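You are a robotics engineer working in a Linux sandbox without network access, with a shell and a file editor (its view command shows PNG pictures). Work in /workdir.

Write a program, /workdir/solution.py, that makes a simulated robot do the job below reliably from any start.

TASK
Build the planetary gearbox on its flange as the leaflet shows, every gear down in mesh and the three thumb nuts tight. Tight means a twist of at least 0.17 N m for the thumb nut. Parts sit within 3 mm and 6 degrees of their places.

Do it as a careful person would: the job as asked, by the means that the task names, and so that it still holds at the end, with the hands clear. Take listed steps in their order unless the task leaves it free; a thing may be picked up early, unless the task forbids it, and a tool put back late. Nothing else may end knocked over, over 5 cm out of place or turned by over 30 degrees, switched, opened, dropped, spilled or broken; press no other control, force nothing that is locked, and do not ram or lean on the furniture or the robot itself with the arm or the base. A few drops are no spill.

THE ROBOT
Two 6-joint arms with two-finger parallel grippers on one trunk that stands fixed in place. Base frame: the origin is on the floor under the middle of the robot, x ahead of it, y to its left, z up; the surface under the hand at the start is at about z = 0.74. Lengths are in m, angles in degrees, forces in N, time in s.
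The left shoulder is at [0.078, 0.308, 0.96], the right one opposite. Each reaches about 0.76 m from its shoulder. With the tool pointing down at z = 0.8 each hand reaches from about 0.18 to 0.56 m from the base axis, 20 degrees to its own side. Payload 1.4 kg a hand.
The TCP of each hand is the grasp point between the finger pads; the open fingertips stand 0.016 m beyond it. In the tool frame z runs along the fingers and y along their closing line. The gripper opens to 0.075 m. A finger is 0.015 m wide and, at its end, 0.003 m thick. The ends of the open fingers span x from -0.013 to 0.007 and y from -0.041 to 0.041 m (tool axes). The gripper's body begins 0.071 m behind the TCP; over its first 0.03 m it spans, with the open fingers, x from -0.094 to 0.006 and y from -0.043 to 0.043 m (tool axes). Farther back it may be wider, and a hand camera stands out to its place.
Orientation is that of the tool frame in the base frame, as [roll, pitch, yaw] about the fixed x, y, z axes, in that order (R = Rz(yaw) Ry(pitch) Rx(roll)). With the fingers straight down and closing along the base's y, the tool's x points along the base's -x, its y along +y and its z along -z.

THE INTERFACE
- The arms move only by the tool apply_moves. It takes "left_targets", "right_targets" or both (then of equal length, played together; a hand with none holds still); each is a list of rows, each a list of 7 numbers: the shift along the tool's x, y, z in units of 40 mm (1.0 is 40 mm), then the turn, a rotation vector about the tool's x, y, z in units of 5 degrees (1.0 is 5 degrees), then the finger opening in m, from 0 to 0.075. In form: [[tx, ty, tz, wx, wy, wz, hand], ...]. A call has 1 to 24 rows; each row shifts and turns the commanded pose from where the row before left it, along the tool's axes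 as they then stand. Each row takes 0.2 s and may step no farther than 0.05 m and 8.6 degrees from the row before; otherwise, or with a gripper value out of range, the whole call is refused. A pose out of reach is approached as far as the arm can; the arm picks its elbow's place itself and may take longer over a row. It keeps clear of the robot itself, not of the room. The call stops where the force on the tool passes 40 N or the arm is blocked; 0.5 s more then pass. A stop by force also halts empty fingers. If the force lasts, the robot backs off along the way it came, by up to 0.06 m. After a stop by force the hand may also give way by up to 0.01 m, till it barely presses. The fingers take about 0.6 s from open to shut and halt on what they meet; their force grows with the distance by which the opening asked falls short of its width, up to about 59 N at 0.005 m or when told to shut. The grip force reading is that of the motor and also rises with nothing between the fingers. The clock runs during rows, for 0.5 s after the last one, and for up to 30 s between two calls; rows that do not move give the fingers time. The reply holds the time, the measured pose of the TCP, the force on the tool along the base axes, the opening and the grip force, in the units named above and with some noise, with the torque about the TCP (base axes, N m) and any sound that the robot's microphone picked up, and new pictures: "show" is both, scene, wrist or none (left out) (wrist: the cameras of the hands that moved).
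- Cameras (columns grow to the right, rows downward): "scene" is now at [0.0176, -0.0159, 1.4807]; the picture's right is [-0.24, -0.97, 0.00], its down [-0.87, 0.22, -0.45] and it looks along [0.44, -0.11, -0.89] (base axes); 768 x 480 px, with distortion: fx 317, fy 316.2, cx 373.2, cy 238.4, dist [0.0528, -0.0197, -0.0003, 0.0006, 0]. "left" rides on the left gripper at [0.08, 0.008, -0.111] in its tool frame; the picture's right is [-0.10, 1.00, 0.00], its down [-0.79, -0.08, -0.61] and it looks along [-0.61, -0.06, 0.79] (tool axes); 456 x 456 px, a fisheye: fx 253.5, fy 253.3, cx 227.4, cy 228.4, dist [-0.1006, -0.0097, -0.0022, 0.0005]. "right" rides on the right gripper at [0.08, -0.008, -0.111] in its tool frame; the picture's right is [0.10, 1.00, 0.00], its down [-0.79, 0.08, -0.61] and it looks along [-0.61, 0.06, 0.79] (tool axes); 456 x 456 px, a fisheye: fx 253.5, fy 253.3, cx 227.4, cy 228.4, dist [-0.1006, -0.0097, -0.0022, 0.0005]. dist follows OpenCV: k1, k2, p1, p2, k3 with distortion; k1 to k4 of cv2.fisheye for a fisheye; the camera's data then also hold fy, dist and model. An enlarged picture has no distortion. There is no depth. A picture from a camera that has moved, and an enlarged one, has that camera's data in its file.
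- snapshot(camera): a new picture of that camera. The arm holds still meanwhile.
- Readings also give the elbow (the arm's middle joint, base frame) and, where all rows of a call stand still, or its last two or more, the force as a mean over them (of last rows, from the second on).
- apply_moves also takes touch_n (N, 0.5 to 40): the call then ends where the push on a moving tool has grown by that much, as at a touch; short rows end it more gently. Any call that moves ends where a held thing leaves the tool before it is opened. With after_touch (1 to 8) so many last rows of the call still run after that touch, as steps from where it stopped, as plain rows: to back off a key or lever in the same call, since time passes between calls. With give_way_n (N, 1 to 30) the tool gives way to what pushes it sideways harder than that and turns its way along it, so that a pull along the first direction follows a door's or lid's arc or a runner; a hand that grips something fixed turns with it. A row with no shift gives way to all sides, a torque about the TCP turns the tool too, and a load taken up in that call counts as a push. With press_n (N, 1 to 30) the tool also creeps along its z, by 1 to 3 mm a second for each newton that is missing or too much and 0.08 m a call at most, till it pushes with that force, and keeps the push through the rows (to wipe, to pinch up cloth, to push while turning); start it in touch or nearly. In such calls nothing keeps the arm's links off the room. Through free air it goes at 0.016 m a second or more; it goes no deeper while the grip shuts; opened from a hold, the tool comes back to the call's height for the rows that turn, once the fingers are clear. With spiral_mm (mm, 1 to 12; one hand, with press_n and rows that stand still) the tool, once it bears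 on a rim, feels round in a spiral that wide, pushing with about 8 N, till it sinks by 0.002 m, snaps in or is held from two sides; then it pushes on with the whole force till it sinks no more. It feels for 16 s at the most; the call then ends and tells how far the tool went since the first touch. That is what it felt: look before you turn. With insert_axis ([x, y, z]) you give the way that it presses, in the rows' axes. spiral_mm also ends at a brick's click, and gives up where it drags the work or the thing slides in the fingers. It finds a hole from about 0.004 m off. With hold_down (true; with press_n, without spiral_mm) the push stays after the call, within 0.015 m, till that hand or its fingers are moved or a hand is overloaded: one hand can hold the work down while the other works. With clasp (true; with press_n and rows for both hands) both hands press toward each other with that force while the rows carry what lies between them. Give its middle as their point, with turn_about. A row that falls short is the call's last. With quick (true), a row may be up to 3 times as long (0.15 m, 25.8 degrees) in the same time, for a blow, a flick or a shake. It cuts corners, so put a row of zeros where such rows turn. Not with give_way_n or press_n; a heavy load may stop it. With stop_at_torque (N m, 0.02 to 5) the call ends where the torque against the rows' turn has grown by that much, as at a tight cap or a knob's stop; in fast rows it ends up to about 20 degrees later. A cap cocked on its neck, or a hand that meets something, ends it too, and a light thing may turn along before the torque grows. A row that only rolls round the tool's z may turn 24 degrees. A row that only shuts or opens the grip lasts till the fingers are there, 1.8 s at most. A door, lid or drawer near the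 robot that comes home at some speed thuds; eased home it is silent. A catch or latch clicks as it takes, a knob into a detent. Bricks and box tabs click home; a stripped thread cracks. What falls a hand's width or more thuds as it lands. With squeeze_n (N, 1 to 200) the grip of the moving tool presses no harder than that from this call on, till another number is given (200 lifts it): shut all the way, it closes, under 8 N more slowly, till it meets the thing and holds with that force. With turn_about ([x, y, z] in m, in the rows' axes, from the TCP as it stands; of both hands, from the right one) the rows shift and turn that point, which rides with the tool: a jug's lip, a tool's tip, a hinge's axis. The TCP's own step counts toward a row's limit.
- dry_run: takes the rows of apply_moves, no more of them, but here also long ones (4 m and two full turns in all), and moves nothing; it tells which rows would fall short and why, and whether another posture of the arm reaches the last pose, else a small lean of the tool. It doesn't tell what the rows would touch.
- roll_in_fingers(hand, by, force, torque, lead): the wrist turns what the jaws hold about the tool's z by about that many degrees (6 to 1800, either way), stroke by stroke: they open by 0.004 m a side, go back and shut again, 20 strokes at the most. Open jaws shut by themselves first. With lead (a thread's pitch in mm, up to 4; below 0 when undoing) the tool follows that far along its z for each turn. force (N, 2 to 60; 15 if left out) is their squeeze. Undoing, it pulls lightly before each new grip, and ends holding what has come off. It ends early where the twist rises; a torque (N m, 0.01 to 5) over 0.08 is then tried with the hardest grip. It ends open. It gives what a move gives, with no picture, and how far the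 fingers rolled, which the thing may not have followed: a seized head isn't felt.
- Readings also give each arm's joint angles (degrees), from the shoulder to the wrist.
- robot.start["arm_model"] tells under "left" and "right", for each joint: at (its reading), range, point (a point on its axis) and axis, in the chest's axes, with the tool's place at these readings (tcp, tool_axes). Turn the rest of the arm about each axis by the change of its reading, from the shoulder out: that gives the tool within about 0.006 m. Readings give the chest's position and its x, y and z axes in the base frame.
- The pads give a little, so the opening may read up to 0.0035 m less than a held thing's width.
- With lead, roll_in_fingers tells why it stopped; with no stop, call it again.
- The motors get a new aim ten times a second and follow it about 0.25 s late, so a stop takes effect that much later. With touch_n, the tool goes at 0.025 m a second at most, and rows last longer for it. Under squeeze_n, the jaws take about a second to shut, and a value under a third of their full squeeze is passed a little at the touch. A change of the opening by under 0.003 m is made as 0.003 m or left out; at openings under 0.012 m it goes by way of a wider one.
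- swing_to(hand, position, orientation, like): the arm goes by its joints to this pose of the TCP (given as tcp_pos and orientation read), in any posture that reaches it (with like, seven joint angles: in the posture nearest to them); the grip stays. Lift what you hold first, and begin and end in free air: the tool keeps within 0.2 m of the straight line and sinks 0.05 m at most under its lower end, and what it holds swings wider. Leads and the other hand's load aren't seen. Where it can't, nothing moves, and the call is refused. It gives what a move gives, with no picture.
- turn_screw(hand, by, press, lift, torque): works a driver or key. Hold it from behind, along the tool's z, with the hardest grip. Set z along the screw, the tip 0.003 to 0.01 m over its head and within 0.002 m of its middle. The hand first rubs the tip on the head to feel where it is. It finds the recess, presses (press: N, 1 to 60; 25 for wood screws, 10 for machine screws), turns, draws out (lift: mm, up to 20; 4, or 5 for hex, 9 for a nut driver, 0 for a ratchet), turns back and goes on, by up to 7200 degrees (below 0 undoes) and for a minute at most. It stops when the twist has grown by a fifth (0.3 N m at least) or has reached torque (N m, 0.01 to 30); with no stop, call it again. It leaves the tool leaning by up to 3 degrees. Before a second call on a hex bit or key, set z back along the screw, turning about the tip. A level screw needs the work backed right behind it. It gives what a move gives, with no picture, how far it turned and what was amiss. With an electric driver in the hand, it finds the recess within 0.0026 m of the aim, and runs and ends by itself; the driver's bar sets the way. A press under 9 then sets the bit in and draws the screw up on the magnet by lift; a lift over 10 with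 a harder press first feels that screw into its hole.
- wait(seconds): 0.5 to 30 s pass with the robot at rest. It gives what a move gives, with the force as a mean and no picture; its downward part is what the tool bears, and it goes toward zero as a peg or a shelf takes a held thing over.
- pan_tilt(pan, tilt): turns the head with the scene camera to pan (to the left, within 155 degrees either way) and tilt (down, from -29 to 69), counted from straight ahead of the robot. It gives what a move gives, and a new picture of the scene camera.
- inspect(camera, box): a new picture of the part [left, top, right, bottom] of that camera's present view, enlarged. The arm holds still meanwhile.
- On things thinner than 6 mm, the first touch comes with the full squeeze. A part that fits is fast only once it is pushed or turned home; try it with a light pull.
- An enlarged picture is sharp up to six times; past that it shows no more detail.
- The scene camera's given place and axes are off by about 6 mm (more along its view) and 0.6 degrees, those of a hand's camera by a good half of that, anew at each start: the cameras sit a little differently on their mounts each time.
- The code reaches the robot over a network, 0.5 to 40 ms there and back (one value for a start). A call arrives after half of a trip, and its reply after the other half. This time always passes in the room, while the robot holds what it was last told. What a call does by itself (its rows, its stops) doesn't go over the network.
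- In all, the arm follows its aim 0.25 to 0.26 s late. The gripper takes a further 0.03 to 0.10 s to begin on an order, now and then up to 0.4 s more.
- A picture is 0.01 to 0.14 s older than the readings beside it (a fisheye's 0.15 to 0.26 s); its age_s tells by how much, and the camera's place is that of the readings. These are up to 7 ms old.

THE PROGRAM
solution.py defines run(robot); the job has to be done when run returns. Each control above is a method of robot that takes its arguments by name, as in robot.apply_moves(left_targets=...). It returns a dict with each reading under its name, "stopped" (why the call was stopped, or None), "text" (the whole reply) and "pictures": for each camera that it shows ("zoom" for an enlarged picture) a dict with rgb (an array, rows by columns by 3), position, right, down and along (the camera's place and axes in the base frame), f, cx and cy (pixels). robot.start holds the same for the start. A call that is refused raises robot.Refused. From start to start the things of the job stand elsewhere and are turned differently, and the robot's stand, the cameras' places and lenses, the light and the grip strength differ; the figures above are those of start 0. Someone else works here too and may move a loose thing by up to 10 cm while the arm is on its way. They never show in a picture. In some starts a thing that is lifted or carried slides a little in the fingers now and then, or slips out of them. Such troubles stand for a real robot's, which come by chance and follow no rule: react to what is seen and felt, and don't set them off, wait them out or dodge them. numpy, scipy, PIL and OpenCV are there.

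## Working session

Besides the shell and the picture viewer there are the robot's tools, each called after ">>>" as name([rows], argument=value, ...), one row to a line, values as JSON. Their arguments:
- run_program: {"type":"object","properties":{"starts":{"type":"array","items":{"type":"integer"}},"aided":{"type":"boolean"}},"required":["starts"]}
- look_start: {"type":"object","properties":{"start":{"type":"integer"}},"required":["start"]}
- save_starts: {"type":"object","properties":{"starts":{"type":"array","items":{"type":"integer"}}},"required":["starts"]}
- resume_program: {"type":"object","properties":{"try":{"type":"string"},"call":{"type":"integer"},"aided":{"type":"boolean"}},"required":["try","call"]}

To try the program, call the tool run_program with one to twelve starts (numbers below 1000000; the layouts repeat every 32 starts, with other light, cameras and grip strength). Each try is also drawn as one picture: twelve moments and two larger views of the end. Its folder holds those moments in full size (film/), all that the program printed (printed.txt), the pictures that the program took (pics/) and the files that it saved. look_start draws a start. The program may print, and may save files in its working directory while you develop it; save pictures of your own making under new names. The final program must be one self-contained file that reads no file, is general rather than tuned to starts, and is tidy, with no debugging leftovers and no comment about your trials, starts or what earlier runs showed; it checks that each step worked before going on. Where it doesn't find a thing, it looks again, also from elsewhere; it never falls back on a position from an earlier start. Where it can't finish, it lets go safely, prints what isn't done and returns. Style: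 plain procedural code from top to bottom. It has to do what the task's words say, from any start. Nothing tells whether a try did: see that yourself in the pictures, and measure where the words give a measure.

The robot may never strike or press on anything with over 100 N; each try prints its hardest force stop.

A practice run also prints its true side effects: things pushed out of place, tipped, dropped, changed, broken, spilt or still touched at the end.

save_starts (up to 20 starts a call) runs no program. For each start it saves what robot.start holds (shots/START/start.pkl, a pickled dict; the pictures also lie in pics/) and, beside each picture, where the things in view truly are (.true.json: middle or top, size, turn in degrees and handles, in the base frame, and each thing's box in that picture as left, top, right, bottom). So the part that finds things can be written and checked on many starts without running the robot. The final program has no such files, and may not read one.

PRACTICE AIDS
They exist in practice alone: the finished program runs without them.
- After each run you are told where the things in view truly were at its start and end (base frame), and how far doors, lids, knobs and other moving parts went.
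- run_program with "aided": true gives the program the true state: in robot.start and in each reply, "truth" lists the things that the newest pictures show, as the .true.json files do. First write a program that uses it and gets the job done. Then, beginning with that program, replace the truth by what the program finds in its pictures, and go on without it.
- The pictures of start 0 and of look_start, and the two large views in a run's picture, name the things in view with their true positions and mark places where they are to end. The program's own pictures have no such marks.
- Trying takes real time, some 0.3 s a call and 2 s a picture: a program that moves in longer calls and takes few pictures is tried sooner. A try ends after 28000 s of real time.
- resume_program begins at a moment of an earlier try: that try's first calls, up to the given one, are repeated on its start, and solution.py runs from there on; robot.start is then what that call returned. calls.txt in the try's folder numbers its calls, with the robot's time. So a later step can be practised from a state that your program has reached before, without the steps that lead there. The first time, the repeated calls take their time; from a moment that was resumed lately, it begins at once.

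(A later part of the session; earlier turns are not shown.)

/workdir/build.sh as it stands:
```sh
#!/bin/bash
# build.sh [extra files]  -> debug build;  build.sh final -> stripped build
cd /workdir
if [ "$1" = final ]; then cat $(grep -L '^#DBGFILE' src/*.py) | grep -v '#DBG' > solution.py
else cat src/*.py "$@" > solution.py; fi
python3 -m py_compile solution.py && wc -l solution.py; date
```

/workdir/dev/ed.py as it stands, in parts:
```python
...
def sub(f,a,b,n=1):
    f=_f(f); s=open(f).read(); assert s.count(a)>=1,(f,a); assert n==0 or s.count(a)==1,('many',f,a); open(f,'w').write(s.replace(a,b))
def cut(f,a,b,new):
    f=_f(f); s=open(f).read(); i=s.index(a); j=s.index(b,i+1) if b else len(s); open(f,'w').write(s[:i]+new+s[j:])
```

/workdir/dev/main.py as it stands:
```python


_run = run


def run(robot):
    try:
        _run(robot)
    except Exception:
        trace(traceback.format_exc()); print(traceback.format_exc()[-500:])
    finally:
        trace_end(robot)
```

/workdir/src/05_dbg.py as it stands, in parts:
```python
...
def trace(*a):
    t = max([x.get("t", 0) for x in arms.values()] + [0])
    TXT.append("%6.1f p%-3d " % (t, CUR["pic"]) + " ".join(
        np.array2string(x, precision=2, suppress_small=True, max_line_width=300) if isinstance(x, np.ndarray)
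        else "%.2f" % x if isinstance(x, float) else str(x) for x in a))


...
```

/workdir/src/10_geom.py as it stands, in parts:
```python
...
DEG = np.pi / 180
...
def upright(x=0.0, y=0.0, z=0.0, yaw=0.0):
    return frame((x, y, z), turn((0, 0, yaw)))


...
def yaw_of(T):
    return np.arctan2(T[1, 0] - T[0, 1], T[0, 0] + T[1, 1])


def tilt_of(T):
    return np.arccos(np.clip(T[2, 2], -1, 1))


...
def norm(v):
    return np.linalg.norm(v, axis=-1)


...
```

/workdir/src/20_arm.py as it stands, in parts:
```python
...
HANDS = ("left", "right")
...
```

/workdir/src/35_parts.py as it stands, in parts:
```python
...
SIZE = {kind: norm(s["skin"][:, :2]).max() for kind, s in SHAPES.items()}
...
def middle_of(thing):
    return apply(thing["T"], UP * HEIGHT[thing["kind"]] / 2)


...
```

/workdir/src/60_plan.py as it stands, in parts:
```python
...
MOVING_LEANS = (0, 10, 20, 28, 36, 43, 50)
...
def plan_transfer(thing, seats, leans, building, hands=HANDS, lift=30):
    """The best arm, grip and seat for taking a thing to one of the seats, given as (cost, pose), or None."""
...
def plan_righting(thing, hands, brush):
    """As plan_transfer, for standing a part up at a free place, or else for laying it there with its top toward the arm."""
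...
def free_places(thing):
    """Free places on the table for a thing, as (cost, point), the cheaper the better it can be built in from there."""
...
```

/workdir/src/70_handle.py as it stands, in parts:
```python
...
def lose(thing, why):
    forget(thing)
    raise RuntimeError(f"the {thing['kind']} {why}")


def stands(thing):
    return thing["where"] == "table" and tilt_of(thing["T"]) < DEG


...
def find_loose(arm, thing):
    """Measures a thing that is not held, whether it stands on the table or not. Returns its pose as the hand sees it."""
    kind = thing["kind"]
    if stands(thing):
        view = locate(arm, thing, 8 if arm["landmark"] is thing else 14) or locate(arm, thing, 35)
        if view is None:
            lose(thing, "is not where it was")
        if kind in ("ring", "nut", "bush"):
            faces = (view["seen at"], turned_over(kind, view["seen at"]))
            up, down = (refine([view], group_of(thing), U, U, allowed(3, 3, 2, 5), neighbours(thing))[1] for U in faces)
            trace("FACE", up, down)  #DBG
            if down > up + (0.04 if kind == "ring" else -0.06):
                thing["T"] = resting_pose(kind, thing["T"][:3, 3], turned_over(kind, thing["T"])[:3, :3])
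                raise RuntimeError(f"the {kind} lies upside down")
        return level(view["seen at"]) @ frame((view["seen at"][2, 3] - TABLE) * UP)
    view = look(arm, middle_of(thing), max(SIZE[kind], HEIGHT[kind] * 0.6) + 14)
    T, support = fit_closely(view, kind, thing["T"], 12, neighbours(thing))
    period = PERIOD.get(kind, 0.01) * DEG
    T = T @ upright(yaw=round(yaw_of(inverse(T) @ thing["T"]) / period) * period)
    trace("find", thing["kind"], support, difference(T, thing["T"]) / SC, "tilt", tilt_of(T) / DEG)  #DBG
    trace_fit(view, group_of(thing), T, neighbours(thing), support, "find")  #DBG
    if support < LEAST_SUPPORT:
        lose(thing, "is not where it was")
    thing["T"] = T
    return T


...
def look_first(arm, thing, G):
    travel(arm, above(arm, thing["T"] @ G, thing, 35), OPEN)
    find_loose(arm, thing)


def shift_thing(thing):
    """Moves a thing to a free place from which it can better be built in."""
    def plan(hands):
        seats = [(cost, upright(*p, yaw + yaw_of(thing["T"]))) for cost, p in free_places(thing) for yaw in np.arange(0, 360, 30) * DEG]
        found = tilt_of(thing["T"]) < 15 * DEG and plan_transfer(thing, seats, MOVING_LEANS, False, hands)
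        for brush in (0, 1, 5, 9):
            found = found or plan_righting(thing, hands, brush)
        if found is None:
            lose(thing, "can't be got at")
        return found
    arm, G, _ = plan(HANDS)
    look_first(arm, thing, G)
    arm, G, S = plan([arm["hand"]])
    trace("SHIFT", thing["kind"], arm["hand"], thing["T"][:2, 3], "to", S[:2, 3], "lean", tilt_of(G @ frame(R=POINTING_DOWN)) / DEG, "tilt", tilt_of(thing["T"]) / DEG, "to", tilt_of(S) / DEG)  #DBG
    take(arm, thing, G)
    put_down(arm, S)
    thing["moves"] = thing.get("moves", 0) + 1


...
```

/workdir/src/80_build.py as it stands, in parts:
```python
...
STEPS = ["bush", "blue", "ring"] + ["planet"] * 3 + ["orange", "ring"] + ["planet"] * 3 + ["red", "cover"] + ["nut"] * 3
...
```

```bash
cd /workdir && cat > /tmp/e.py <<'E'
exec(open('/workdir/dev/ed.py').read())
sub('70','''if kind in ("ring", "nut", "bush"):''','''if kind not in ("flange", "planet", "red"):''')
sub('70','''(0.04 if kind == "ring" else -0.06)''','''(-0.06 if kind in ("nut", "bush") else 0.04)''')
cut('70','def shift_thing(thing):','    trace("SHIFT"','''def plan_shift(thing, hands):
    seats = [(cost, upright(*p, yaw + yaw_of(thing["T"]))) for cost, p in free_places(thing) for yaw in np.arange(0, 360, 30) * DEG]
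    plan = tilt_of(thing["T"]) < 15 * DEG and plan_transfer(thing, seats, MOVING_LEANS, False, hands)
    for brush in (0, 1, 5, 9):
        plan = plan or plan_righting(thing, hands, brush)
    return plan


def shift_thing(thing):
    """Moves a thing to a free place from which it can better be built in, or first a part that stands too close to it."""
    close = [other for other in things if stands(other) and other["kind"] in STEPS and other is not thing
             and norm((middle_of(other) - middle_of(thing))[:2]) < SIZE[other["kind"]] + SIZE[thing["kind"]] + 14]
    for moved in [thing] + close:
        plan = plan_shift(moved, HANDS)
        if plan:
            look_first(plan[0], moved, plan[1])
            plan = plan_shift(moved, [plan[0]["hand"]])
        if plan:
            break
    else:
        lose(thing, "can't be got at")
    thing, (arm, G, S) = moved, plan
''')
E
cat dev/ed.py; python3 /tmp/e.py; grep -n "def shift_thing" -A24 src/70_handle.py | tail -10; ./build.sh dev/main.py; cat src/05_dbg.py | head -72
```

```text
import glob as _g
def _f(f): return _g.glob('/workdir/src/'+f+'*')[0]
def sub(f,a,b,n=1):
    f=_f(f); s=open(f).read(); assert s.count(a)>=1,(f,a); assert n==0 or s.count(a)==1,('many',f,a); open(f,'w').write(s.replace(a,b))
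def cut(f,a,b,new):
    f=_f(f); s=open(f).read(); i=s.index(a); j=s.index(b,i+1) if b else len(s); open(f,'w').write(s[:i]+new+s[j:])
262-    take(arm, thing, G)
263-    put_down(arm, S)
264-    thing["moves"] = thing.get("moves", 0) + 1
265-
266-
267-def draw_flange():
268-    """Draws the flange over the table to the work spot by its foremost stud."""
269-    flange, options, known = the("flange")[0], [], {}
270-    way, points = (work["spot"] - flange["T"][:3, 3]), obstacles(flange["T"][:3, 3])
271-    for arm in arms.values():
2545 solution.py
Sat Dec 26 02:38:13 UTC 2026
#DBGFILE
import pickle, time, traceback
LOG = []
TXT = []
CUR = {"tag": "", "pic": 0, "truth": None}


def trace(*a):
    t = max([x.get("t", 0) for x in arms.values()] + [0])
    TXT.append("%6.1f p%-3d " % (t, CUR["pic"]) + " ".join(
        np.array2string(x, precision=2, suppress_small=True, max_line_width=300) if isinstance(x, np.ndarray)
        else "%.2f" % x if isinstance(x, float) else str(x) for x in a))


def trace_move(arm, piece, reply):
    LOG.append(dict(kind="move", tag=CUR["tag"], hand=arm["hand"], t=reply["t"], path=np.array(piece), q=arm["q"].copy(), width=arm["width"], grip=arm["grip"],
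                    force=arm["force"], moment=arm["moment"], stopped=reply["stopped"]))
    extra = [k for k in reply if "sound" in k or "heard" in k]
    if reply["stopped"] or extra:
        trace("STOP/SOUND", arm["hand"], reply["stopped"], [(k, reply[k]) for k in extra])


def trace_picture(camera, reply, **more):
    CUR["pic"] += 1
    CUR["truth"] = reply.get("truth")
    LOG.append(dict(kind="pic", tag=CUR["tag"], camera=camera, n=CUR["pic"], truth=reply.get("truth"),
                    q={h: a["q"].copy() for h, a in arms.items()}, aim={h: a["aim"].copy() for h, a in arms.items()}, errors={h: a["errors"].copy() for h, a in arms.items()}, mount={h: a["mount"] for h, a in arms.items()}, tool={h: tool_now(a) for h, a in arms.items()}, width={h: a["width"] for h, a in arms.items()}, **more))


def trace_end(robot):
    pickle.dump(dict(log=LOG, start={k: v for k, v in robot.start.items()}), open("log.pkl", "wb"))
    open("log.txt", "w").write("\n".join(TXT) + "\n")


SC = np.array([1, 1, 1, np.pi / 180, np.pi / 180, np.pi / 180])


def trace_fit(view, group, T, others, support, note=""):
    P, D = visible_edges(view, group, T, others)
    kinds = lambda items: [s.get("kind") for s, *_ in items]
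    LOG.append(dict(kind="fit", tag=CUR["tag"], n=view.get("number"), pixels=project(view, apply(T, P)).astype(np.float32), support=support, note=note, T=T, pose=view["pose"],
                    group=list(zip(kinds(group), [p for _, p in group])), others=list(zip(kinds(others), [p for _, p in others])),
                    blockers=list(zip(kinds(view["blockers"]), [b[1] for b in view["blockers"]]))))


class Counting:
    def __init__(self, robot):
        self.robot, self.calls, self.start, self.Refused = robot, 0, robot.start, robot.Refused

    def __getattr__(self, name):
        def call(**options):
            self.calls += 1
            return getattr(self.robot, name)(**options)
        return call


def checkpoint(robot):
    state = dict(arms={h: {k: v for k, v in a.items() if k != "robot"} for h, a in arms.items()}, things=things, scene=scene, work=work)
    for a in state["arms"].values():
        a["lens"] = dict(a["lens"], image=np.zeros((456, 456, 0)))
    pickle.dump(state, open("state_%04d.pkl" % robot.calls, "wb"))
    trace("CHECKPOINT", robot.calls, "built", len(stack()))
    trace_end(robot)


def restore(robot, blob):
    import base64, zlib
    state = pickle.loads(zlib.decompress(base64.b64decode(blob)))
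    arms.update({h: dict(a, robot=robot) for h, a in state["arms"].items()})
    things[:] = state["things"]
    scene.update(state["scene"])
    work.update(state["work"])
```

>>> run_program(starts=[12,13,14,15,16,17,18,19,20,21,130,137], aided=true)

```text
start 12: the program ran to its end; ended at 2193 s after 1419 calls; force stops 0; side effects: none; picture: runs/028_start12/film.png
truly, at the start (base frame, m): gearbox flange middle [0.472, -0.008, 0.791], turned -92.0 degrees; bronze bush middle [0.557, 0.278, 0.749], turned 166.0 degrees; blue output carrier middle [0.342, 0.149, 0.763], turned 113.0 degrees; orange sun carrier middle [0.403, -0.198, 0.76], turned 41.0 degrees; ring gear middle [0.526, 0.163, 0.753], turned 18.0 degrees; planet gear middle [0.595, 0.066, 0.749], turned -19.0 degrees; planet gear middle [0.302, 0.294, 0.749], turned 78.0 degrees; planet gear middle [0.287, 0.222, 0.749], turned -180.0 degrees; ring gear middle [0.558, -0.161, 0.753], turned 81.0 degrees; planet gear middle [0.319, -0.29, 0.749], turned -6.0 degrees; planet gear middle [0.445, -0.465, 0.749], turned -107.0 degrees; planet gear middle [0.357, -0.068, 0.749], turned 106.0 degrees; red sun gear middle [0.408, 0.225, 0.764], turned -133.0 degrees; gearbox cover middle [0.329, 0.034, 0.753], turned 71.0 degrees; thumb nut middle [0.268, -0.12, 0.746], turned -71.0 degrees; thumb nut middle [0.513, -0.297, 0.746], turned -83.0 degrees
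truly, at the end (base frame, m): gearbox flange middle [0.377, -0.088, 0.791], turned -158.0 degrees; blue output carrier middle [0.376, -0.089, 0.769], turned -149.0 degrees; orange sun carrier middle [0.376, -0.089, 0.798], turned 115.0 degrees; ring gear middle [0.381, -0.084, 0.799], turned -38.0 degrees; planet gear middle [0.396, -0.102, 0.811], turned -45.0 degrees; planet gear middle [0.354, -0.099, 0.811], turned 44.0 degrees; planet gear middle [0.378, -0.065, 0.811], turned 162.0 degrees; ring gear middle [0.37, -0.087, 0.773], turned 82.0 degrees; planet gear middle [0.388, -0.068, 0.785], turned 33.0 degrees; planet gear middle [0.352, -0.089, 0.785], turned -57.0 degrees; planet gear middle [0.389, -0.11, 0.785], turned 125.0 degrees; red sun gear middle [0.376, -0.089, 0.826], turned -172.0 degrees; gearbox cover middle [0.37, -0.088, 0.825], turned 82.0 degrees; thumb nut middle [0.395, -0.134, 0.833], turned -172.0 degrees; thumb nut middle [0.328, -0.081, 0.833], turned -74.0 degrees; thumb nut middle [0.407, -0.05, 0.833], turned 61.0 degrees
Setback: the arm was stopped on its way
The gearbox is built and its nuts are tight.

start 13: the program ran to its end; ended at 2265 s after 1582 calls; force stops 0; side effects: none; picture: runs/028_start13/film.png
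truly, at the start (base frame, m): gearbox flange middle [0.6, -0.057, 0.791], turned -85.0 degrees; bronze bush middle [0.575, 0.272, 0.749], turned 60.0 degrees; blue output carrier middle [0.67, 0.245, 0.763], turned -144.0 degrees; orange sun carrier middle [0.417, -0.267, 0.76], turned 77.0 degrees; ring gear middle [0.551, 0.171, 0.753], turned -82.0 degrees; planet gear middle [0.649, 0.039, 0.749], turned 17.0 degrees; planet gear middle [0.43, 0.256, 0.749], turned 60.0 degrees; planet gear middle [0.693, 0.091, 0.749], turned -71.0 degrees; ring gear middle [0.59, -0.246, 0.753], turned -99.0 degrees; planet gear middle [0.391, -0.34, 0.749], turned 92.0 degrees; planet gear middle [0.732, -0.424, 0.749], turned -148.0 degrees; planet gear middle [0.491, -0.213, 0.749], turned -115.0 degrees; red sun gear middle [0.387, 0.107, 0.764], turned 50.0 degrees; gearbox cover middle [0.452, -0.022, 0.753], turned 177.0 degrees; thumb nut middle [0.624, -0.518, 0.746], turned -163.0 degrees; thumb nut middle [0.464, -0.336, 0.746], turned 129.0 degrees
truly, at the end (base frame, m): gearbox flange middle [0.427, -0.19, 0.791], turned -144.0 degrees; bronze bush middle [0.427, -0.19, 0.759], turned -16.0 degrees; blue output carrier middle [0.427, -0.19, 0.769], turned 148.0 degrees; orange sun carrier middle [0.426, -0.189, 0.798], turned 127.0 degrees; ring gear middle [0.431, -0.195, 0.799], turned -144.0 degrees; planet gear middle [0.449, -0.199, 0.811], turned 6.0 degrees; planet gear middle [0.415, -0.168, 0.785], turned 50.0 degrees; planet gear middle [0.423, -0.166, 0.811], turned -116.0 degrees; ring gear middle [0.43, -0.184, 0.773], turned -24.0 degrees; planet gear middle [0.451, -0.19, 0.785], turned 107.0 degrees; planet gear middle [0.732, -0.424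, 0.749], turned -148.0 degrees; planet gear middle [0.414, -0.21, 0.785], turned -97.0 degrees; red sun gear middle [0.387, 0.107, 0.764], turned 50.0 degrees; gearbox cover middle [0.393, -0.021, 0.753], turned 175.0 degrees; thumb nut middle [0.624, -0.518, 0.746], turned -163.0 degrees; thumb nut middle [0.464, -0.336, 0.746], turned 129.0 degrees
Setback: the cover is not where it was
Setback: the planet can't be got at
Setback: the planet can't be got at
Setback: the planet can't be got at
Setback: the planet can't be got at
Setback: the planet can't be got at
Setback: no planet was found
Setback: no planet was found
Setback: no planet was found
Setback: no planet was found
Setback: no planet was found
Setback: the planet can't be got at
Setback: the planet can't be got at
Setback: the planet can't be got at
Setback: no planet was found
Setback: no planet was found
Setback: no planet was found
Not done: build in the planet, build in the red, build in the cover, build in the nut, build in the nut, build in the nut, tighten a nut, tighten a nut, tighten a nut.

start 14: the program ran to its end; ended at 2453 s after 1594 calls; force stops 0; side effects: none; picture: runs/028_start14/film.png
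truly, at the start (base frame, m): gearbox flange middle [0.494, -0.011, 0.791], turned -35.0 degrees; bronze bush middle [0.383, 0.295, 0.749], turned -17.0 degrees; blue output carrier middle [0.301, 0.385, 0.763], turned 177.0 degrees; orange sun carrier middle [0.31, -0.31, 0.76], turned -164.0 degrees; ring gear middle [0.443, 0.19, 0.753], turned -92.0 degrees; planet gear middle [0.531, 0.358, 0.749], turned -178.0 degrees; planet gear middle [0.368, 0.376, 0.749], turned 83.0 degrees; planet gear middle [0.271, 0.257, 0.749], turned 74.0 degrees; ring gear middle [0.488, -0.197, 0.753], turned -69.0 degrees; planet gear middle [0.486, -0.437, 0.749], turned 174.0 degrees; planet gear middle [0.262, -0.177, 0.749], turned 34.0 degrees; planet gear middle [0.344, -0.132, 0.749], turned -93.0 degrees; red sun gear middle [0.295, 0.085, 0.764], turned 70.0 degrees; gearbox cover middle [0.323, -0.025, 0.753], turned 13.0 degrees; thumb nut middle [0.384, -0.299, 0.746], turned 96.0 degrees; thumb nut middle [0.33, -0.209, 0.746], turned -25.0 degrees
truly, at the end (base frame, m): gearbox flange middle [0.344, -0.038, 0.791], turned -17.0 degrees; bronze bush middle [0.344, -0.037, 0.759], turned -6.0 degrees; blue output carrier middle [0.345, -0.038, 0.769], turned 110.0 degrees; orange sun carrier middle [0.345, -0.038, 0.798], turned -110.0 degrees; ring gear middle [0.348, -0.042, 0.773], turned -137.0 degrees; planet gear middle [0.368, -0.046, 0.811], turned 78.0 degrees; planet gear middle [0.322, -0.046, 0.785], turned 26.0 degrees; planet gear middle [0.327, -0.053, 0.811], turned 51.0 degrees; ring gear middle [0.346, -0.032, 0.799], turned -17.0 degrees; planet gear middle [0.341, -0.014, 0.811], turned -128.0 degrees; planet gear middle [0.363, -0.053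, 0.785], turned 58.0 degrees; planet gear middle [0.349, -0.014, 0.785], turned -60.0 degrees; red sun gear middle [0.345, -0.038, 0.826], turned 59.0 degrees; gearbox cover middle [0.346, -0.032, 0.825], turned -17.0 degrees; thumb nut middle [0.378, -0.073, 0.833], turned 87.0 degrees; thumb nut middle [0.296, -0.049, 0.833], turned -26.0 degrees
Setback: the flange would not come nearer
Setback: the flange would not come nearer
Setback: the flange would not come nearer
Setback: the flange would not come nearer
Setback: the flange would not come nearer
Setback: the flange would not come nearer
Setback: the ring is not where it was
Setback: the fingers landed on something by the planet
The gearbox is built and its nuts are tight.

start 15: the program ran to its end; ended at 2095 s after 1346 calls; force stops 0; side effects: none; picture: runs/028_start15/film.png
truly, at the start (base frame, m): gearbox flange middle [0.496, 0.0, 0.791], turned -79.0 degrees; bronze bush middle [0.413, -0.162, 0.749], turned 116.0 degrees; blue output carrier middle [0.413, 0.168, 0.763], turned 55.0 degrees; orange sun carrier middle [0.363, -0.348, 0.76], turned -140.0 degrees; ring gear middle [0.553, 0.218, 0.753], turned 69.0 degrees; planet gear middle [0.367, 0.354, 0.749], turned -127.0 degrees; planet gear middle [0.513, 0.104, 0.749], turned -164.0 degrees; planet gear middle [0.502, 0.422, 0.749], turned -56.0 degrees; ring gear middle [0.695, -0.31, 0.753], turned -90.0 degrees; planet gear middle [0.368, -0.048, 0.749], turned -97.0 degrees; planet gear middle [0.447, -0.104, 0.749], turned 167.0 degrees; planet gear middle [0.279, -0.226, 0.749], turned -169.0 degrees; red sun gear middle [0.345, -0.216, 0.764], turned -154.0 degrees; gearbox cover middle [0.355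, 0.04, 0.753], turned -86.0 degrees; thumb nut middle [0.476, -0.178, 0.746], turned 78.0 degrees; thumb nut middle [0.517, -0.302, 0.746], turned 30.0 degrees
truly, at the end (base frame, m): gearbox flange middle [0.348, 0.06, 0.791], turned -75.0 degrees; bronze bush middle [0.348, 0.06, 0.759], turned 111.0 degrees; blue output carrier middle [0.349, 0.06, 0.769], turned 87.0 degrees; orange sun carrier middle [0.349, 0.06, 0.798], turned -118.0 degrees; ring gear middle [0.344, 0.064, 0.773], turned 45.0 degrees; planet gear middle [0.362, 0.08, 0.785], turned -129.0 degrees; planet gear middle [0.37, 0.049, 0.811], turned -165.0 degrees; planet gear middle [0.359, 0.038, 0.785], turned -36.0 degrees; ring gear middle [0.354, 0.062, 0.799], turned -75.0 degrees; planet gear middle [0.325, 0.061, 0.785], turned -68.0 degrees; planet gear middle [0.328, 0.047, 0.811], turned -168.0 degrees; planet gear middle [0.348, 0.084, 0.811], turned -137.0 degrees; red sun gear middle [0.348, 0.06, 0.826], turned -100.0 degrees; gearbox cover middle [0.355, 0.061, 0.825], turned -75.0 degrees; thumb nut middle [0.335, 0.012, 0.833], turned 74.0 degrees; thumb nut middle [0.313, 0.094, 0.833], turned 47.0 degrees
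The gearbox is built and its nuts are tight.

start 16: the program ran to its end; ended at 2239 s after 1477 calls; force stops 0; side effects: none; picture: runs/028_start16/film.png
truly, at the start (base frame, m): gearbox flange middle [0.474, 0.05, 0.791], turned -90.0 degrees; bronze bush middle [0.524, 0.379, 0.749], turned 118.0 degrees; blue output carrier middle [0.366, 0.442, 0.763], turned -115.0 degrees; orange sun carrier middle [0.407, -0.282, 0.76], turned 154.0 degrees; ring gear middle [0.453, 0.203, 0.753], turned -69.0 degrees; planet gear middle [0.264, 0.298, 0.749], turned 165.0 degrees; planet gear middle [0.354, 0.323, 0.749], turned 175.0 degrees; planet gear middle [0.432, 0.34, 0.749], turned -84.0 degrees; ring gear middle [0.521, -0.104, 0.753], turned 43.0 degrees; planet gear middle [0.494, -0.291, 0.749], turned 115.0 degrees; planet gear middle [0.31, -0.17, 0.749], turned -10.0 degrees; planet gear middle [0.324, -0.103, 0.749], turned 34.0 degrees; red sun gear middle [0.592, 0.01, 0.764], turned -144.0 degrees; gearbox cover middle [0.328, 0.049, 0.753], turned 37.0 degrees; thumb nut middle [0.541, -0.447, 0.746], turned -40.0 degrees; thumb nut middle [0.69, -0.174, 0.746], turned -4.0 degrees
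truly, at the end (base frame, m): gearbox flange middle [0.351, 0.099, 0.791], turned -12.0 degrees; bronze bush middle [0.351, 0.099, 0.759], turned 129.0 degrees; blue output carrier middle [0.351, 0.099, 0.769], turned -165.0 degrees; orange sun carrier middle [0.351, 0.099, 0.798], turned -143.0 degrees; ring gear middle [0.355, 0.095, 0.773], turned -132.0 degrees; planet gear middle [0.361, 0.121, 0.811], turned 70.0 degrees; planet gear middle [0.357, 0.076, 0.785], turned 139.0 degrees; planet gear middle [0.328, 0.105, 0.785], turned -98.0 degrees; ring gear middle [0.345, 0.097, 0.799], turned 108.0 degrees; planet gear middle [0.366, 0.08, 0.811], turned -138.0 degrees; planet gear middle [0.327, 0.096, 0.811], turned 11.0 degrees; planet gear middle [0.368, 0.116, 0.785], turned 24.0 degrees; red sun gear middle [0.351, 0.099, 0.826], turned -149.0 degrees; gearbox cover middle [0.352, 0.105, 0.825], turned -12.0 degrees; thumb nut middle [0.387, 0.066, 0.833], turned -18.0 degrees; thumb nut middle [0.361, 0.147, 0.833], turned 17.0 degrees
Setback: the bush slipped out of the fingers
Setback: the blue is not where it was
Setback: the ring slipped out of the fingers
The gearbox is built and its nuts are tight.

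start 17: the program ran to its end; ended at 2443 s after 1644 calls; force stops 0; side effects: none; picture: runs/028_start17/film.png
truly, at the start (base frame, m): gearbox flange middle [0.518, 0.044, 0.791], turned -93.0 degrees; bronze bush middle [0.541, 0.242, 0.749], turned 164.0 degrees; blue output carrier middle [0.348, 0.146, 0.763], turned 25.0 degrees; orange sun carrier middle [0.352, -0.336, 0.76], turned -122.0 degrees; ring gear middle [0.46, 0.453, 0.753], turned -10.0 degrees; planet gear middle [0.416, 0.34, 0.749], turned 5.0 degrees; planet gear middle [0.556, 0.166, 0.749], turned 77.0 degrees; planet gear middle [0.427, 0.168, 0.749], turned 104.0 degrees; ring gear middle [0.606, -0.152, 0.753], turned 145.0 degrees; planet gear middle [0.73, -0.247, 0.749], turned 168.0 degrees; planet gear middle [0.397, -0.259, 0.749], turned -60.0 degrees; planet gear middle [0.661, -0.257, 0.749], turned 123.0 degrees; red sun gear middle [0.65, 0.028, 0.764], turned 129.0 degrees; gearbox cover middle [0.378, 0.031, 0.753], turned -103.0 degrees; thumb nut middle [0.648, -0.379, 0.746], turned 157.0 degrees; thumb nut middle [0.356, -0.179, 0.746], turned 104.0 degrees
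truly, at the end (base frame, m): gearbox flange middle [0.369, -0.111, 0.791], turned -162.0 degrees; blue output carrier middle [0.369, -0.111, 0.769], turned 113.0 degrees; orange sun carrier middle [0.369, -0.112, 0.798], turned -86.0 degrees; ring gear middle [0.371, -0.117, 0.773], turned -162.0 degrees; planet gear middle [0.356, -0.092, 0.811], turned -102.0 degrees; planet gear middle [0.388, -0.126, 0.785], turned 17.0 degrees; planet gear middle [0.347, -0.12, 0.785], turned 98.0 degrees; ring gear middle [0.362, -0.11, 0.799], turned 78.0 degrees; planet gear middle [0.358, -0.133, 0.811], turned 105.0 degrees; planet gear middle [0.372, -0.087, 0.785], turned -49.0 degrees; planet gear middle [0.393, -0.11, 0.811], turned 108.0 degrees; red sun gear middle [0.369, -0.111, 0.826], turned 79.0 degrees; gearbox cover middle [0.371, -0.117, 0.825], turned -161.0 degrees; thumb nut middle [0.321, -0.101, 0.833], turned 173.0 degrees; thumb nut middle [0.384, -0.157, 0.833], turned 26.0 degrees; thumb nut middle [0.401, -0.074, 0.833], turned -89.0 degrees
Setback: the ring is not where it was
Setback: the planet can't be got at
Setback: the planet can't be got at
Setback: the planet can't be got at
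The gearbox is built and its nuts are tight.

start 18: the program ran to its end; ended at 2016 s after 1327 calls; force stops 0; side effects: none; picture: runs/028_start18/film.png
truly, at the start (base frame, m): gearbox flange middle [0.563, -0.092, 0.791], turned -87.0 degrees; bronze bush middle [0.488, 0.185, 0.749], turned -170.0 degrees; blue output carrier middle [0.57, 0.224, 0.763], turned 2.0 degrees; orange sun carrier middle [0.474, -0.43, 0.76], turned 136.0 degrees; ring gear middle [0.567, 0.066, 0.753], turned -91.0 degrees; planet gear middle [0.41, 0.291, 0.749], turned 115.0 degrees; planet gear middle [0.329, 0.193, 0.749], turned -132.0 degrees; planet gear middle [0.329, 0.059, 0.749], turned -151.0 degrees; ring gear middle [0.592, -0.232, 0.753], turned 94.0 degrees; planet gear middle [0.358, -0.394, 0.749], turned -144.0 degrees; planet gear middle [0.502, -0.249, 0.749], turned 58.0 degrees; planet gear middle [0.427, -0.234, 0.749], turned -148.0 degrees; red sun gear middle [0.496, -0.333, 0.764], turned -111.0 degrees; gearbox cover middle [0.378, -0.074, 0.753], turned -170.0 degrees; thumb nut middle [0.624, -0.531, 0.746], turned -14.0 degrees; thumb nut middle [0.374, -0.513, 0.746], turned 10.0 degrees
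truly, at the end (base frame, m): gearbox flange middle [0.359, -0.117, 0.791], turned 154.0 degrees; bronze bush middle [0.359, -0.116, 0.759], turned -147.0 degrees; blue output carrier middle [0.359, -0.116, 0.769], turned 6.0 degrees; orange sun carrier middle [0.359, -0.116, 0.798], turned 159.0 degrees; ring gear middle [0.366, -0.116, 0.799], turned -86.0 degrees; planet gear middle [0.351, -0.139, 0.811], turned -6.0 degrees; planet gear middle [0.344, -0.098, 0.811], turned -128.0 degrees; planet gear middle [0.357, -0.092, 0.785], turned 154.0 degrees; ring gear middle [0.356, -0.123, 0.773], turned 154.0 degrees; planet gear middle [0.381, -0.126, 0.785], turned -60.0 degrees; planet gear middle [0.382, -0.112, 0.811], turned 53.0 degrees; planet gear middle [0.339, -0.13, 0.785], turned -120.0 degrees; red sun gear middle [0.359, -0.117, 0.826], turned -94.0 degrees; gearbox cover middle [0.356, -0.123, 0.825], turned 154.0 degrees; thumb nut middle [0.408, -0.113, 0.833], turned 9.0 degrees; thumb nut middle [0.332, -0.076, 0.833], turned 53.0 degrees
The gearbox is built and its nuts are tight.

start 19: the program ran to its end; ended at 2177 s after 1401 calls; force stops 0; side effects: none; picture: runs/028_start19/film.png
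truly, at the start (base frame, m): gearbox flange middle [0.487, 0.06, 0.791], turned -89.0 degrees; bronze bush middle [0.312, 0.148, 0.749], turned -15.0 degrees; blue output carrier middle [0.282, 0.26, 0.763], turned -120.0 degrees; orange sun carrier middle [0.431, -0.277, 0.76], turned 176.0 degrees; ring gear middle [0.479, 0.36, 0.753], turned 75.0 degrees; planet gear middle [0.386, 0.324, 0.749], turned -7.0 degrees; planet gear middle [0.588, 0.234, 0.749], turned -3.0 degrees; planet gear middle [0.407, 0.221, 0.749], turned 97.0 degrees; ring gear middle [0.429, -0.101, 0.753], turned 97.0 degrees; planet gear middle [0.595, -0.273, 0.749], turned 123.0 degrees; planet gear middle [0.348, -0.223, 0.749], turned 114.0 degrees; planet gear middle [0.308, -0.043, 0.749], turned -127.0 degrees; red sun gear middle [0.538, 0.156, 0.764], turned 164.0 degrees; gearbox cover middle [0.354, 0.051, 0.753], turned -93.0 degrees; thumb nut middle [0.312, -0.109, 0.746], turned 67.0 degrees; thumb nut middle [0.385, -0.422, 0.746], turned 168.0 degrees
truly, at the end (base frame, m): gearbox flange middle [0.339, 0.068, 0.791], turned 13.0 degrees; bronze bush middle [0.34, 0.069, 0.759], turned -44.0 degrees; blue output carrier middle [0.34, 0.069, 0.769], turned -91.0 degrees; orange sun carrier middle [0.341, 0.069, 0.798], turned -72.0 degrees; ring gear middle [0.338, 0.075, 0.773], turned 13.0 degrees; planet gear middle [0.328, 0.09, 0.785], turned -50.0 degrees; planet gear middle [0.363, 0.076, 0.811], turned -25.0 degrees; planet gear middle [0.364, 0.069, 0.785], turned 72.0 degrees; ring gear middle [0.335, 0.064, 0.799], turned 133.0 degrees; planet gear middle [0.335, 0.045, 0.811], turned 156.0 degrees; planet gear middle [0.323, 0.085, 0.811], turned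 155.0 degrees; planet gear middle [0.328, 0.048, 0.785], turned -140.0 degrees; red sun gear middle [0.34, 0.069, 0.826], turned 150.0 degrees; gearbox cover middle [0.345, 0.067, 0.825], turned -107.0 degrees; thumb nut middle [0.328, 0.116, 0.833], turned 60.0 degrees; thumb nut middle [0.304, 0.035, 0.833], turned -152.0 degrees
The gearbox is built and its nuts are tight.

start 20: the program ran to its end; ended at 2106 s after 1386 calls; force stops 0; side effects: none; picture: runs/028_start20/film.png
truly, at the start (base frame, m): gearbox flange middle [0.494, -0.058, 0.791], turned 86.0 degrees; bronze bush middle [0.434, 0.292, 0.749], turned 91.0 degrees; blue output carrier middle [0.261, -0.047, 0.763], turned 95.0 degrees; orange sun carrier middle [0.391, -0.505, 0.76], turned 151.0 degrees; ring gear middle [0.315, 0.317, 0.753], turned 53.0 degrees; planet gear middle [0.455, 0.354, 0.749], turned -166.0 degrees; planet gear middle [0.398, 0.027, 0.749], turned 91.0 degrees; planet gear middle [0.331, 0.099, 0.749], turned 123.0 degrees; ring gear middle [0.459, 0.152, 0.753], turned -26.0 degrees; planet gear middle [0.265, -0.29, 0.749], turned -77.0 degrees; planet gear middle [0.433, -0.413, 0.749], turned -70.0 degrees; planet gear middle [0.641, -0.339, 0.749], turned -77.0 degrees; red sun gear middle [0.37, -0.377, 0.764], turned -65.0 degrees; gearbox cover middle [0.274, -0.187, 0.753], turned 34.0 degrees; thumb nut middle [0.488, -0.173, 0.746], turned -40.0 degrees; thumb nut middle [0.478, -0.265, 0.746], turned -140.0 degrees
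truly, at the end (base frame, m): gearbox flange middle [0.356, -0.05, 0.791], turned 117.0 degrees; bronze bush middle [0.356, -0.05, 0.759], turned 67.0 degrees; blue output carrier middle [0.356, -0.05, 0.769], turned 116.0 degrees; orange sun carrier middle [0.356, -0.051, 0.798], turned -91.0 degrees; ring gear middle [0.356, -0.043, 0.773], turned -3.0 degrees; planet gear middle [0.334, -0.061, 0.785], turned 175.0 degrees; planet gear middle [0.38, -0.051, 0.811], turned 118.0 degrees; planet gear middle [0.376, -0.064, 0.785], turned 146.0 degrees; ring gear middle [0.356, -0.044, 0.799], turned -3.0 degrees; planet gear middle [0.345, -0.03, 0.811], turned -65.0 degrees; planet gear middle [0.358, -0.027, 0.785], turned 57.0 degrees; planet gear middle [0.344, -0.071, 0.811], turned -36.0 degrees; red sun gear middle [0.356, -0.05, 0.826], turned -27.0 degrees; gearbox cover middle [0.356, -0.044, 0.825], turned -3.0 degrees; thumb nut middle [0.397, -0.077, 0.833], turned -61.0 degrees; thumb nut middle [0.312, -0.072, 0.833], turned -138.0 degrees
The gearbox is built and its nuts are tight.

start 21: the program ran to its end; ended at 990 s after 772 calls; force stops 0; side effects: none; picture: runs/028_start21/film.png
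truly, at the start (base frame, m): gearbox flange middle [0.593, 0.074, 0.791], turned 121.0 degrees; bronze bush middle [0.468, 0.151, 0.749], turned -42.0 degrees; blue output carrier middle [0.406, 0.246, 0.761], turned -67.0 degrees; orange sun carrier middle [0.463, -0.165, 0.76], turned 31.0 degrees; ring gear middle [0.624, 0.232, 0.753], turned -10.0 degrees; planet gear middle [0.494, 0.375, 0.749], turned -91.0 degrees; planet gear middle [0.702, 0.349, 0.749], turned -128.0 degrees; planet gear middle [0.497, 0.433, 0.749], turned -5.0 degrees; ring gear middle [0.599, -0.114, 0.753], turned 157.0 degrees; planet gear middle [0.39, -0.223, 0.749], turned 173.0 degrees; planet gear middle [0.519, -0.269, 0.749], turned 52.0 degrees; planet gear middle [0.617, -0.312, 0.749], turned -89.0 degrees; red sun gear middle [0.37, 0.14, 0.764], turned 25.0 degrees; gearbox cover middle [0.413, 0.003, 0.753], turned -61.0 degrees; thumb nut middle [0.371, -0.17, 0.746], turned -150.0 degrees; thumb nut middle [0.494, -0.33, 0.746], turned -47.0 degrees
truly, at the end (base frame, m): gearbox flange middle [0.417, -0.154, 0.791], turned 175.0 degrees; bronze bush middle [0.632, 0.278, 0.756], turned -150.0 degrees; blue output carrier middle [0.406, 0.246, 0.761], turned -67.0 degrees; orange sun carrier middle [0.425, -0.297, 0.76], turned 1.0 degrees; ring gear middle [0.641, 0.224, 0.753], turned -17.0 degrees; planet gear middle [0.494, 0.375, 0.749], turned -91.0 degrees; planet gear middle [0.702, 0.349, 0.749], turned -128.0 degrees; planet gear middle [0.497, 0.433, 0.749], turned -5.0 degrees; ring gear middle [0.497, -0.533, 0.753], turned 128.0 degrees; planet gear middle [0.392, -0.533, 0.749], turned 143.0 degrees; planet gear middle [0.519, -0.269, 0.749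], turned 52.0 degrees; planet gear middle [0.617, -0.312, 0.749], turned -89.0 degrees; red sun gear middle [0.37, 0.14, 0.764], turned 25.0 degrees; gearbox cover middle [0.433, -0.421, 0.753], turned -121.0 degrees; thumb nut middle [0.376, -0.021, 0.746], turned -118.0 degrees; thumb nut middle [0.494, -0.33, 0.746], turned -47.0 degrees
Setback: the arm was stopped on its way
Setback: the arm was stopped on its way
Setback: the bush is not where it was
Setback: the bush can't be got at
Setback: the bush can't be got at
Setback: the bush can't be got at
Setback: the bush can't be got at
Setback: the bush can't be got at
Setback: the bush can't be got at
Setback: the bush can't be got at
Setback: the bush can't be got at
Not done: build in the bush, build in the blue, build in the ring, build in the planet, build in the planet, build in the planet, build in the orange, build in the ring, build in the planet, build in the planet, build in the planet, build in the red, build in the cover, build in the nut, build in the nut, build in the nut, tighten a nut, tighten a nut, tighten a nut.

start 130: the program ran to its end; ended at 2138 s after 1380 calls; force stops 0; side effects: none; picture: runs/028_start130/film.png
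truly, at the start (base frame, m): gearbox flange middle [0.507, 0.029, 0.791], turned -85.0 degrees; bronze bush middle [0.401, 0.35, 0.749], turned 41.0 degrees; blue output carrier middle [0.33, 0.176, 0.761], turned 154.0 degrees; orange sun carrier middle [0.435, -0.159, 0.76], turned -179.0 degrees; ring gear middle [0.528, 0.18, 0.753], turned -152.0 degrees; planet gear middle [0.544, 0.413, 0.749], turned 21.0 degrees; planet gear middle [0.528, 0.296, 0.749], turned -2.0 degrees; planet gear middle [0.435, 0.45, 0.749], turned -122.0 degrees; ring gear middle [0.545, -0.134, 0.753], turned 18.0 degrees; planet gear middle [0.648, -0.202, 0.749], turned -134.0 degrees; planet gear middle [0.297, -0.165, 0.749], turned 50.0 degrees; planet gear middle [0.35, -0.03, 0.749], turned -60.0 degrees; red sun gear middle [0.42, -0.085, 0.764], turned 160.0 degrees; gearbox cover middle [0.316, 0.07, 0.753], turned -82.0 degrees; thumb nut middle [0.464, -0.35, 0.746], turned 91.0 degrees; thumb nut middle [0.485, -0.3, 0.746], turned 100.0 degrees
truly, at the end (base frame, m): gearbox flange middle [0.341, 0.081, 0.791], turned 0.0 degrees; bronze bush middle [0.341, 0.081, 0.759], turned 1.0 degrees; blue output carrier middle [0.341, 0.081, 0.769], turned 1.0 degrees; orange sun carrier middle [0.341, 0.081, 0.798], turned -88.0 degrees; ring gear middle [0.335, 0.078, 0.773], turned 120.0 degrees; planet gear middle [0.329, 0.06, 0.811], turned -31.0 degrees; planet gear middle [0.362, 0.069, 0.785], turned 151.0 degrees; ring gear middle [0.341, 0.087, 0.799], turned 0.0 degrees; planet gear middle [0.328, 0.102, 0.811], turned -31.0 degrees; planet gear middle [0.365, 0.082, 0.811], turned 89.0 degrees; planet gear middle [0.341, 0.105, 0.785], turned -60.0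 degrees; red sun gear middle [0.341, 0.081, 0.826], turned -175.0 degrees; gearbox cover middle [0.347, 0.078, 0.825], turned -120.0 degrees; thumb nut middle [0.341, 0.13, 0.833], turned 115.0 degrees; thumb nut middle [0.384, 0.057, 0.833], turned 108.0 degrees; thumb nut middle [0.299, 0.056, 0.833], turned 89.0 degrees
Setback: the blue is not where it was
The gearbox is built and its nuts are tight.

start 137: the program ran to its end; ended at 795 s after 601 calls; force stops 0; side effects: none; picture: runs/028_start137/film.png
truly, at the start (base frame, m): gearbox flange middle [0.612, -0.006, 0.791], turned -74.0 degrees; bronze bush middle [0.4, 0.27, 0.749], turned -41.0 degrees; blue output carrier middle [0.448, 0.197, 0.761], turned 100.0 degrees; orange sun carrier middle [0.523, -0.475, 0.76], turned 174.0 degrees; ring gear middle [0.653, 0.153, 0.753], turned -62.0 degrees; planet gear middle [0.418, 0.11, 0.749], turned -171.0 degrees; planet gear middle [0.715, 0.327, 0.749], turned -125.0 degrees; planet gear middle [0.5, 0.229, 0.749], turned 46.0 degrees; ring gear middle [0.591, -0.168, 0.753], turned -179.0 degrees; planet gear middle [0.655, -0.297, 0.749], turned -46.0 degrees; planet gear middle [0.432, -0.249, 0.749], turned 90.0 degrees; planet gear middle [0.502, -0.089, 0.749], turned -4.0 degrees; red sun gear middle [0.55, -0.349, 0.764], turned 26.0 degrees; gearbox cover middle [0.393, -0.066, 0.753], turned -35.0 degrees; thumb nut middle [0.538, -0.399, 0.746], turned 179.0 degrees; thumb nut middle [0.473, -0.183, 0.746], turned -71.0 degrees
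truly, at the end (base frame, m): gearbox flange middle [0.429, -0.162, 0.791], turned -100.0 degrees; bronze bush middle [0.4, 0.27, 0.749], turned -41.0 degrees; blue output carrier middle [0.448, 0.197, 0.761], turned 100.0 degrees; orange sun carrier middle [0.523, -0.475, 0.76], turned 174.0 degrees; ring gear middle [0.653, 0.153, 0.753], turned -62.0 degrees; planet gear middle [0.418, 0.11, 0.749], turned -171.0 degrees; planet gear middle [0.715, 0.327, 0.749], turned -125.0 degrees; planet gear middle [0.5, 0.229, 0.749], turned 46.0 degrees; ring gear middle [0.421, -0.529, 0.753], turned -179.0 degrees; planet gear middle [0.655, -0.297, 0.749], turned -46.0 degrees; planet gear middle [0.489, -0.28, 0.749], turned 89.0 degrees; planet gear middle [0.363, -0.278, 0.749], turned -34.0 degrees; red sun gear middle [0.55, -0.349, 0.764], turned 26.0 degrees; gearbox cover middle [0.423, -0.36, 0.753], turned -64.0 degrees; thumb nut middle [0.538, -0.399, 0.746], turned 179.0 degrees; thumb nut middle [0.379, -0.047, 0.746], turned -41.0 degrees
Setback: the flange would not come nearer
Setback: the flange would not come nearer
Setback: the flange would not come nearer
Setback: the flange would not come nearer
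Setback: the flange would not come nearer
Setback: the flange would not come nearer
Setback: the flange would not come nearer
Setback: the flange would not come nearer
Setback: the flange would not come nearer
Setback: the flange would not come nearer
Setback: the flange would not come nearer
Not done: build in the bush, build in the blue, build in the ring, build in the planet, build in the planet, build in the planet, build in the orange, build in the ring, build in the planet, build in the planet, build in the planet, build in the red, build in the cover, build in the nut, build in the nut, build in the nut, tighten a nut, tighten a nut, tighten a nut.
```

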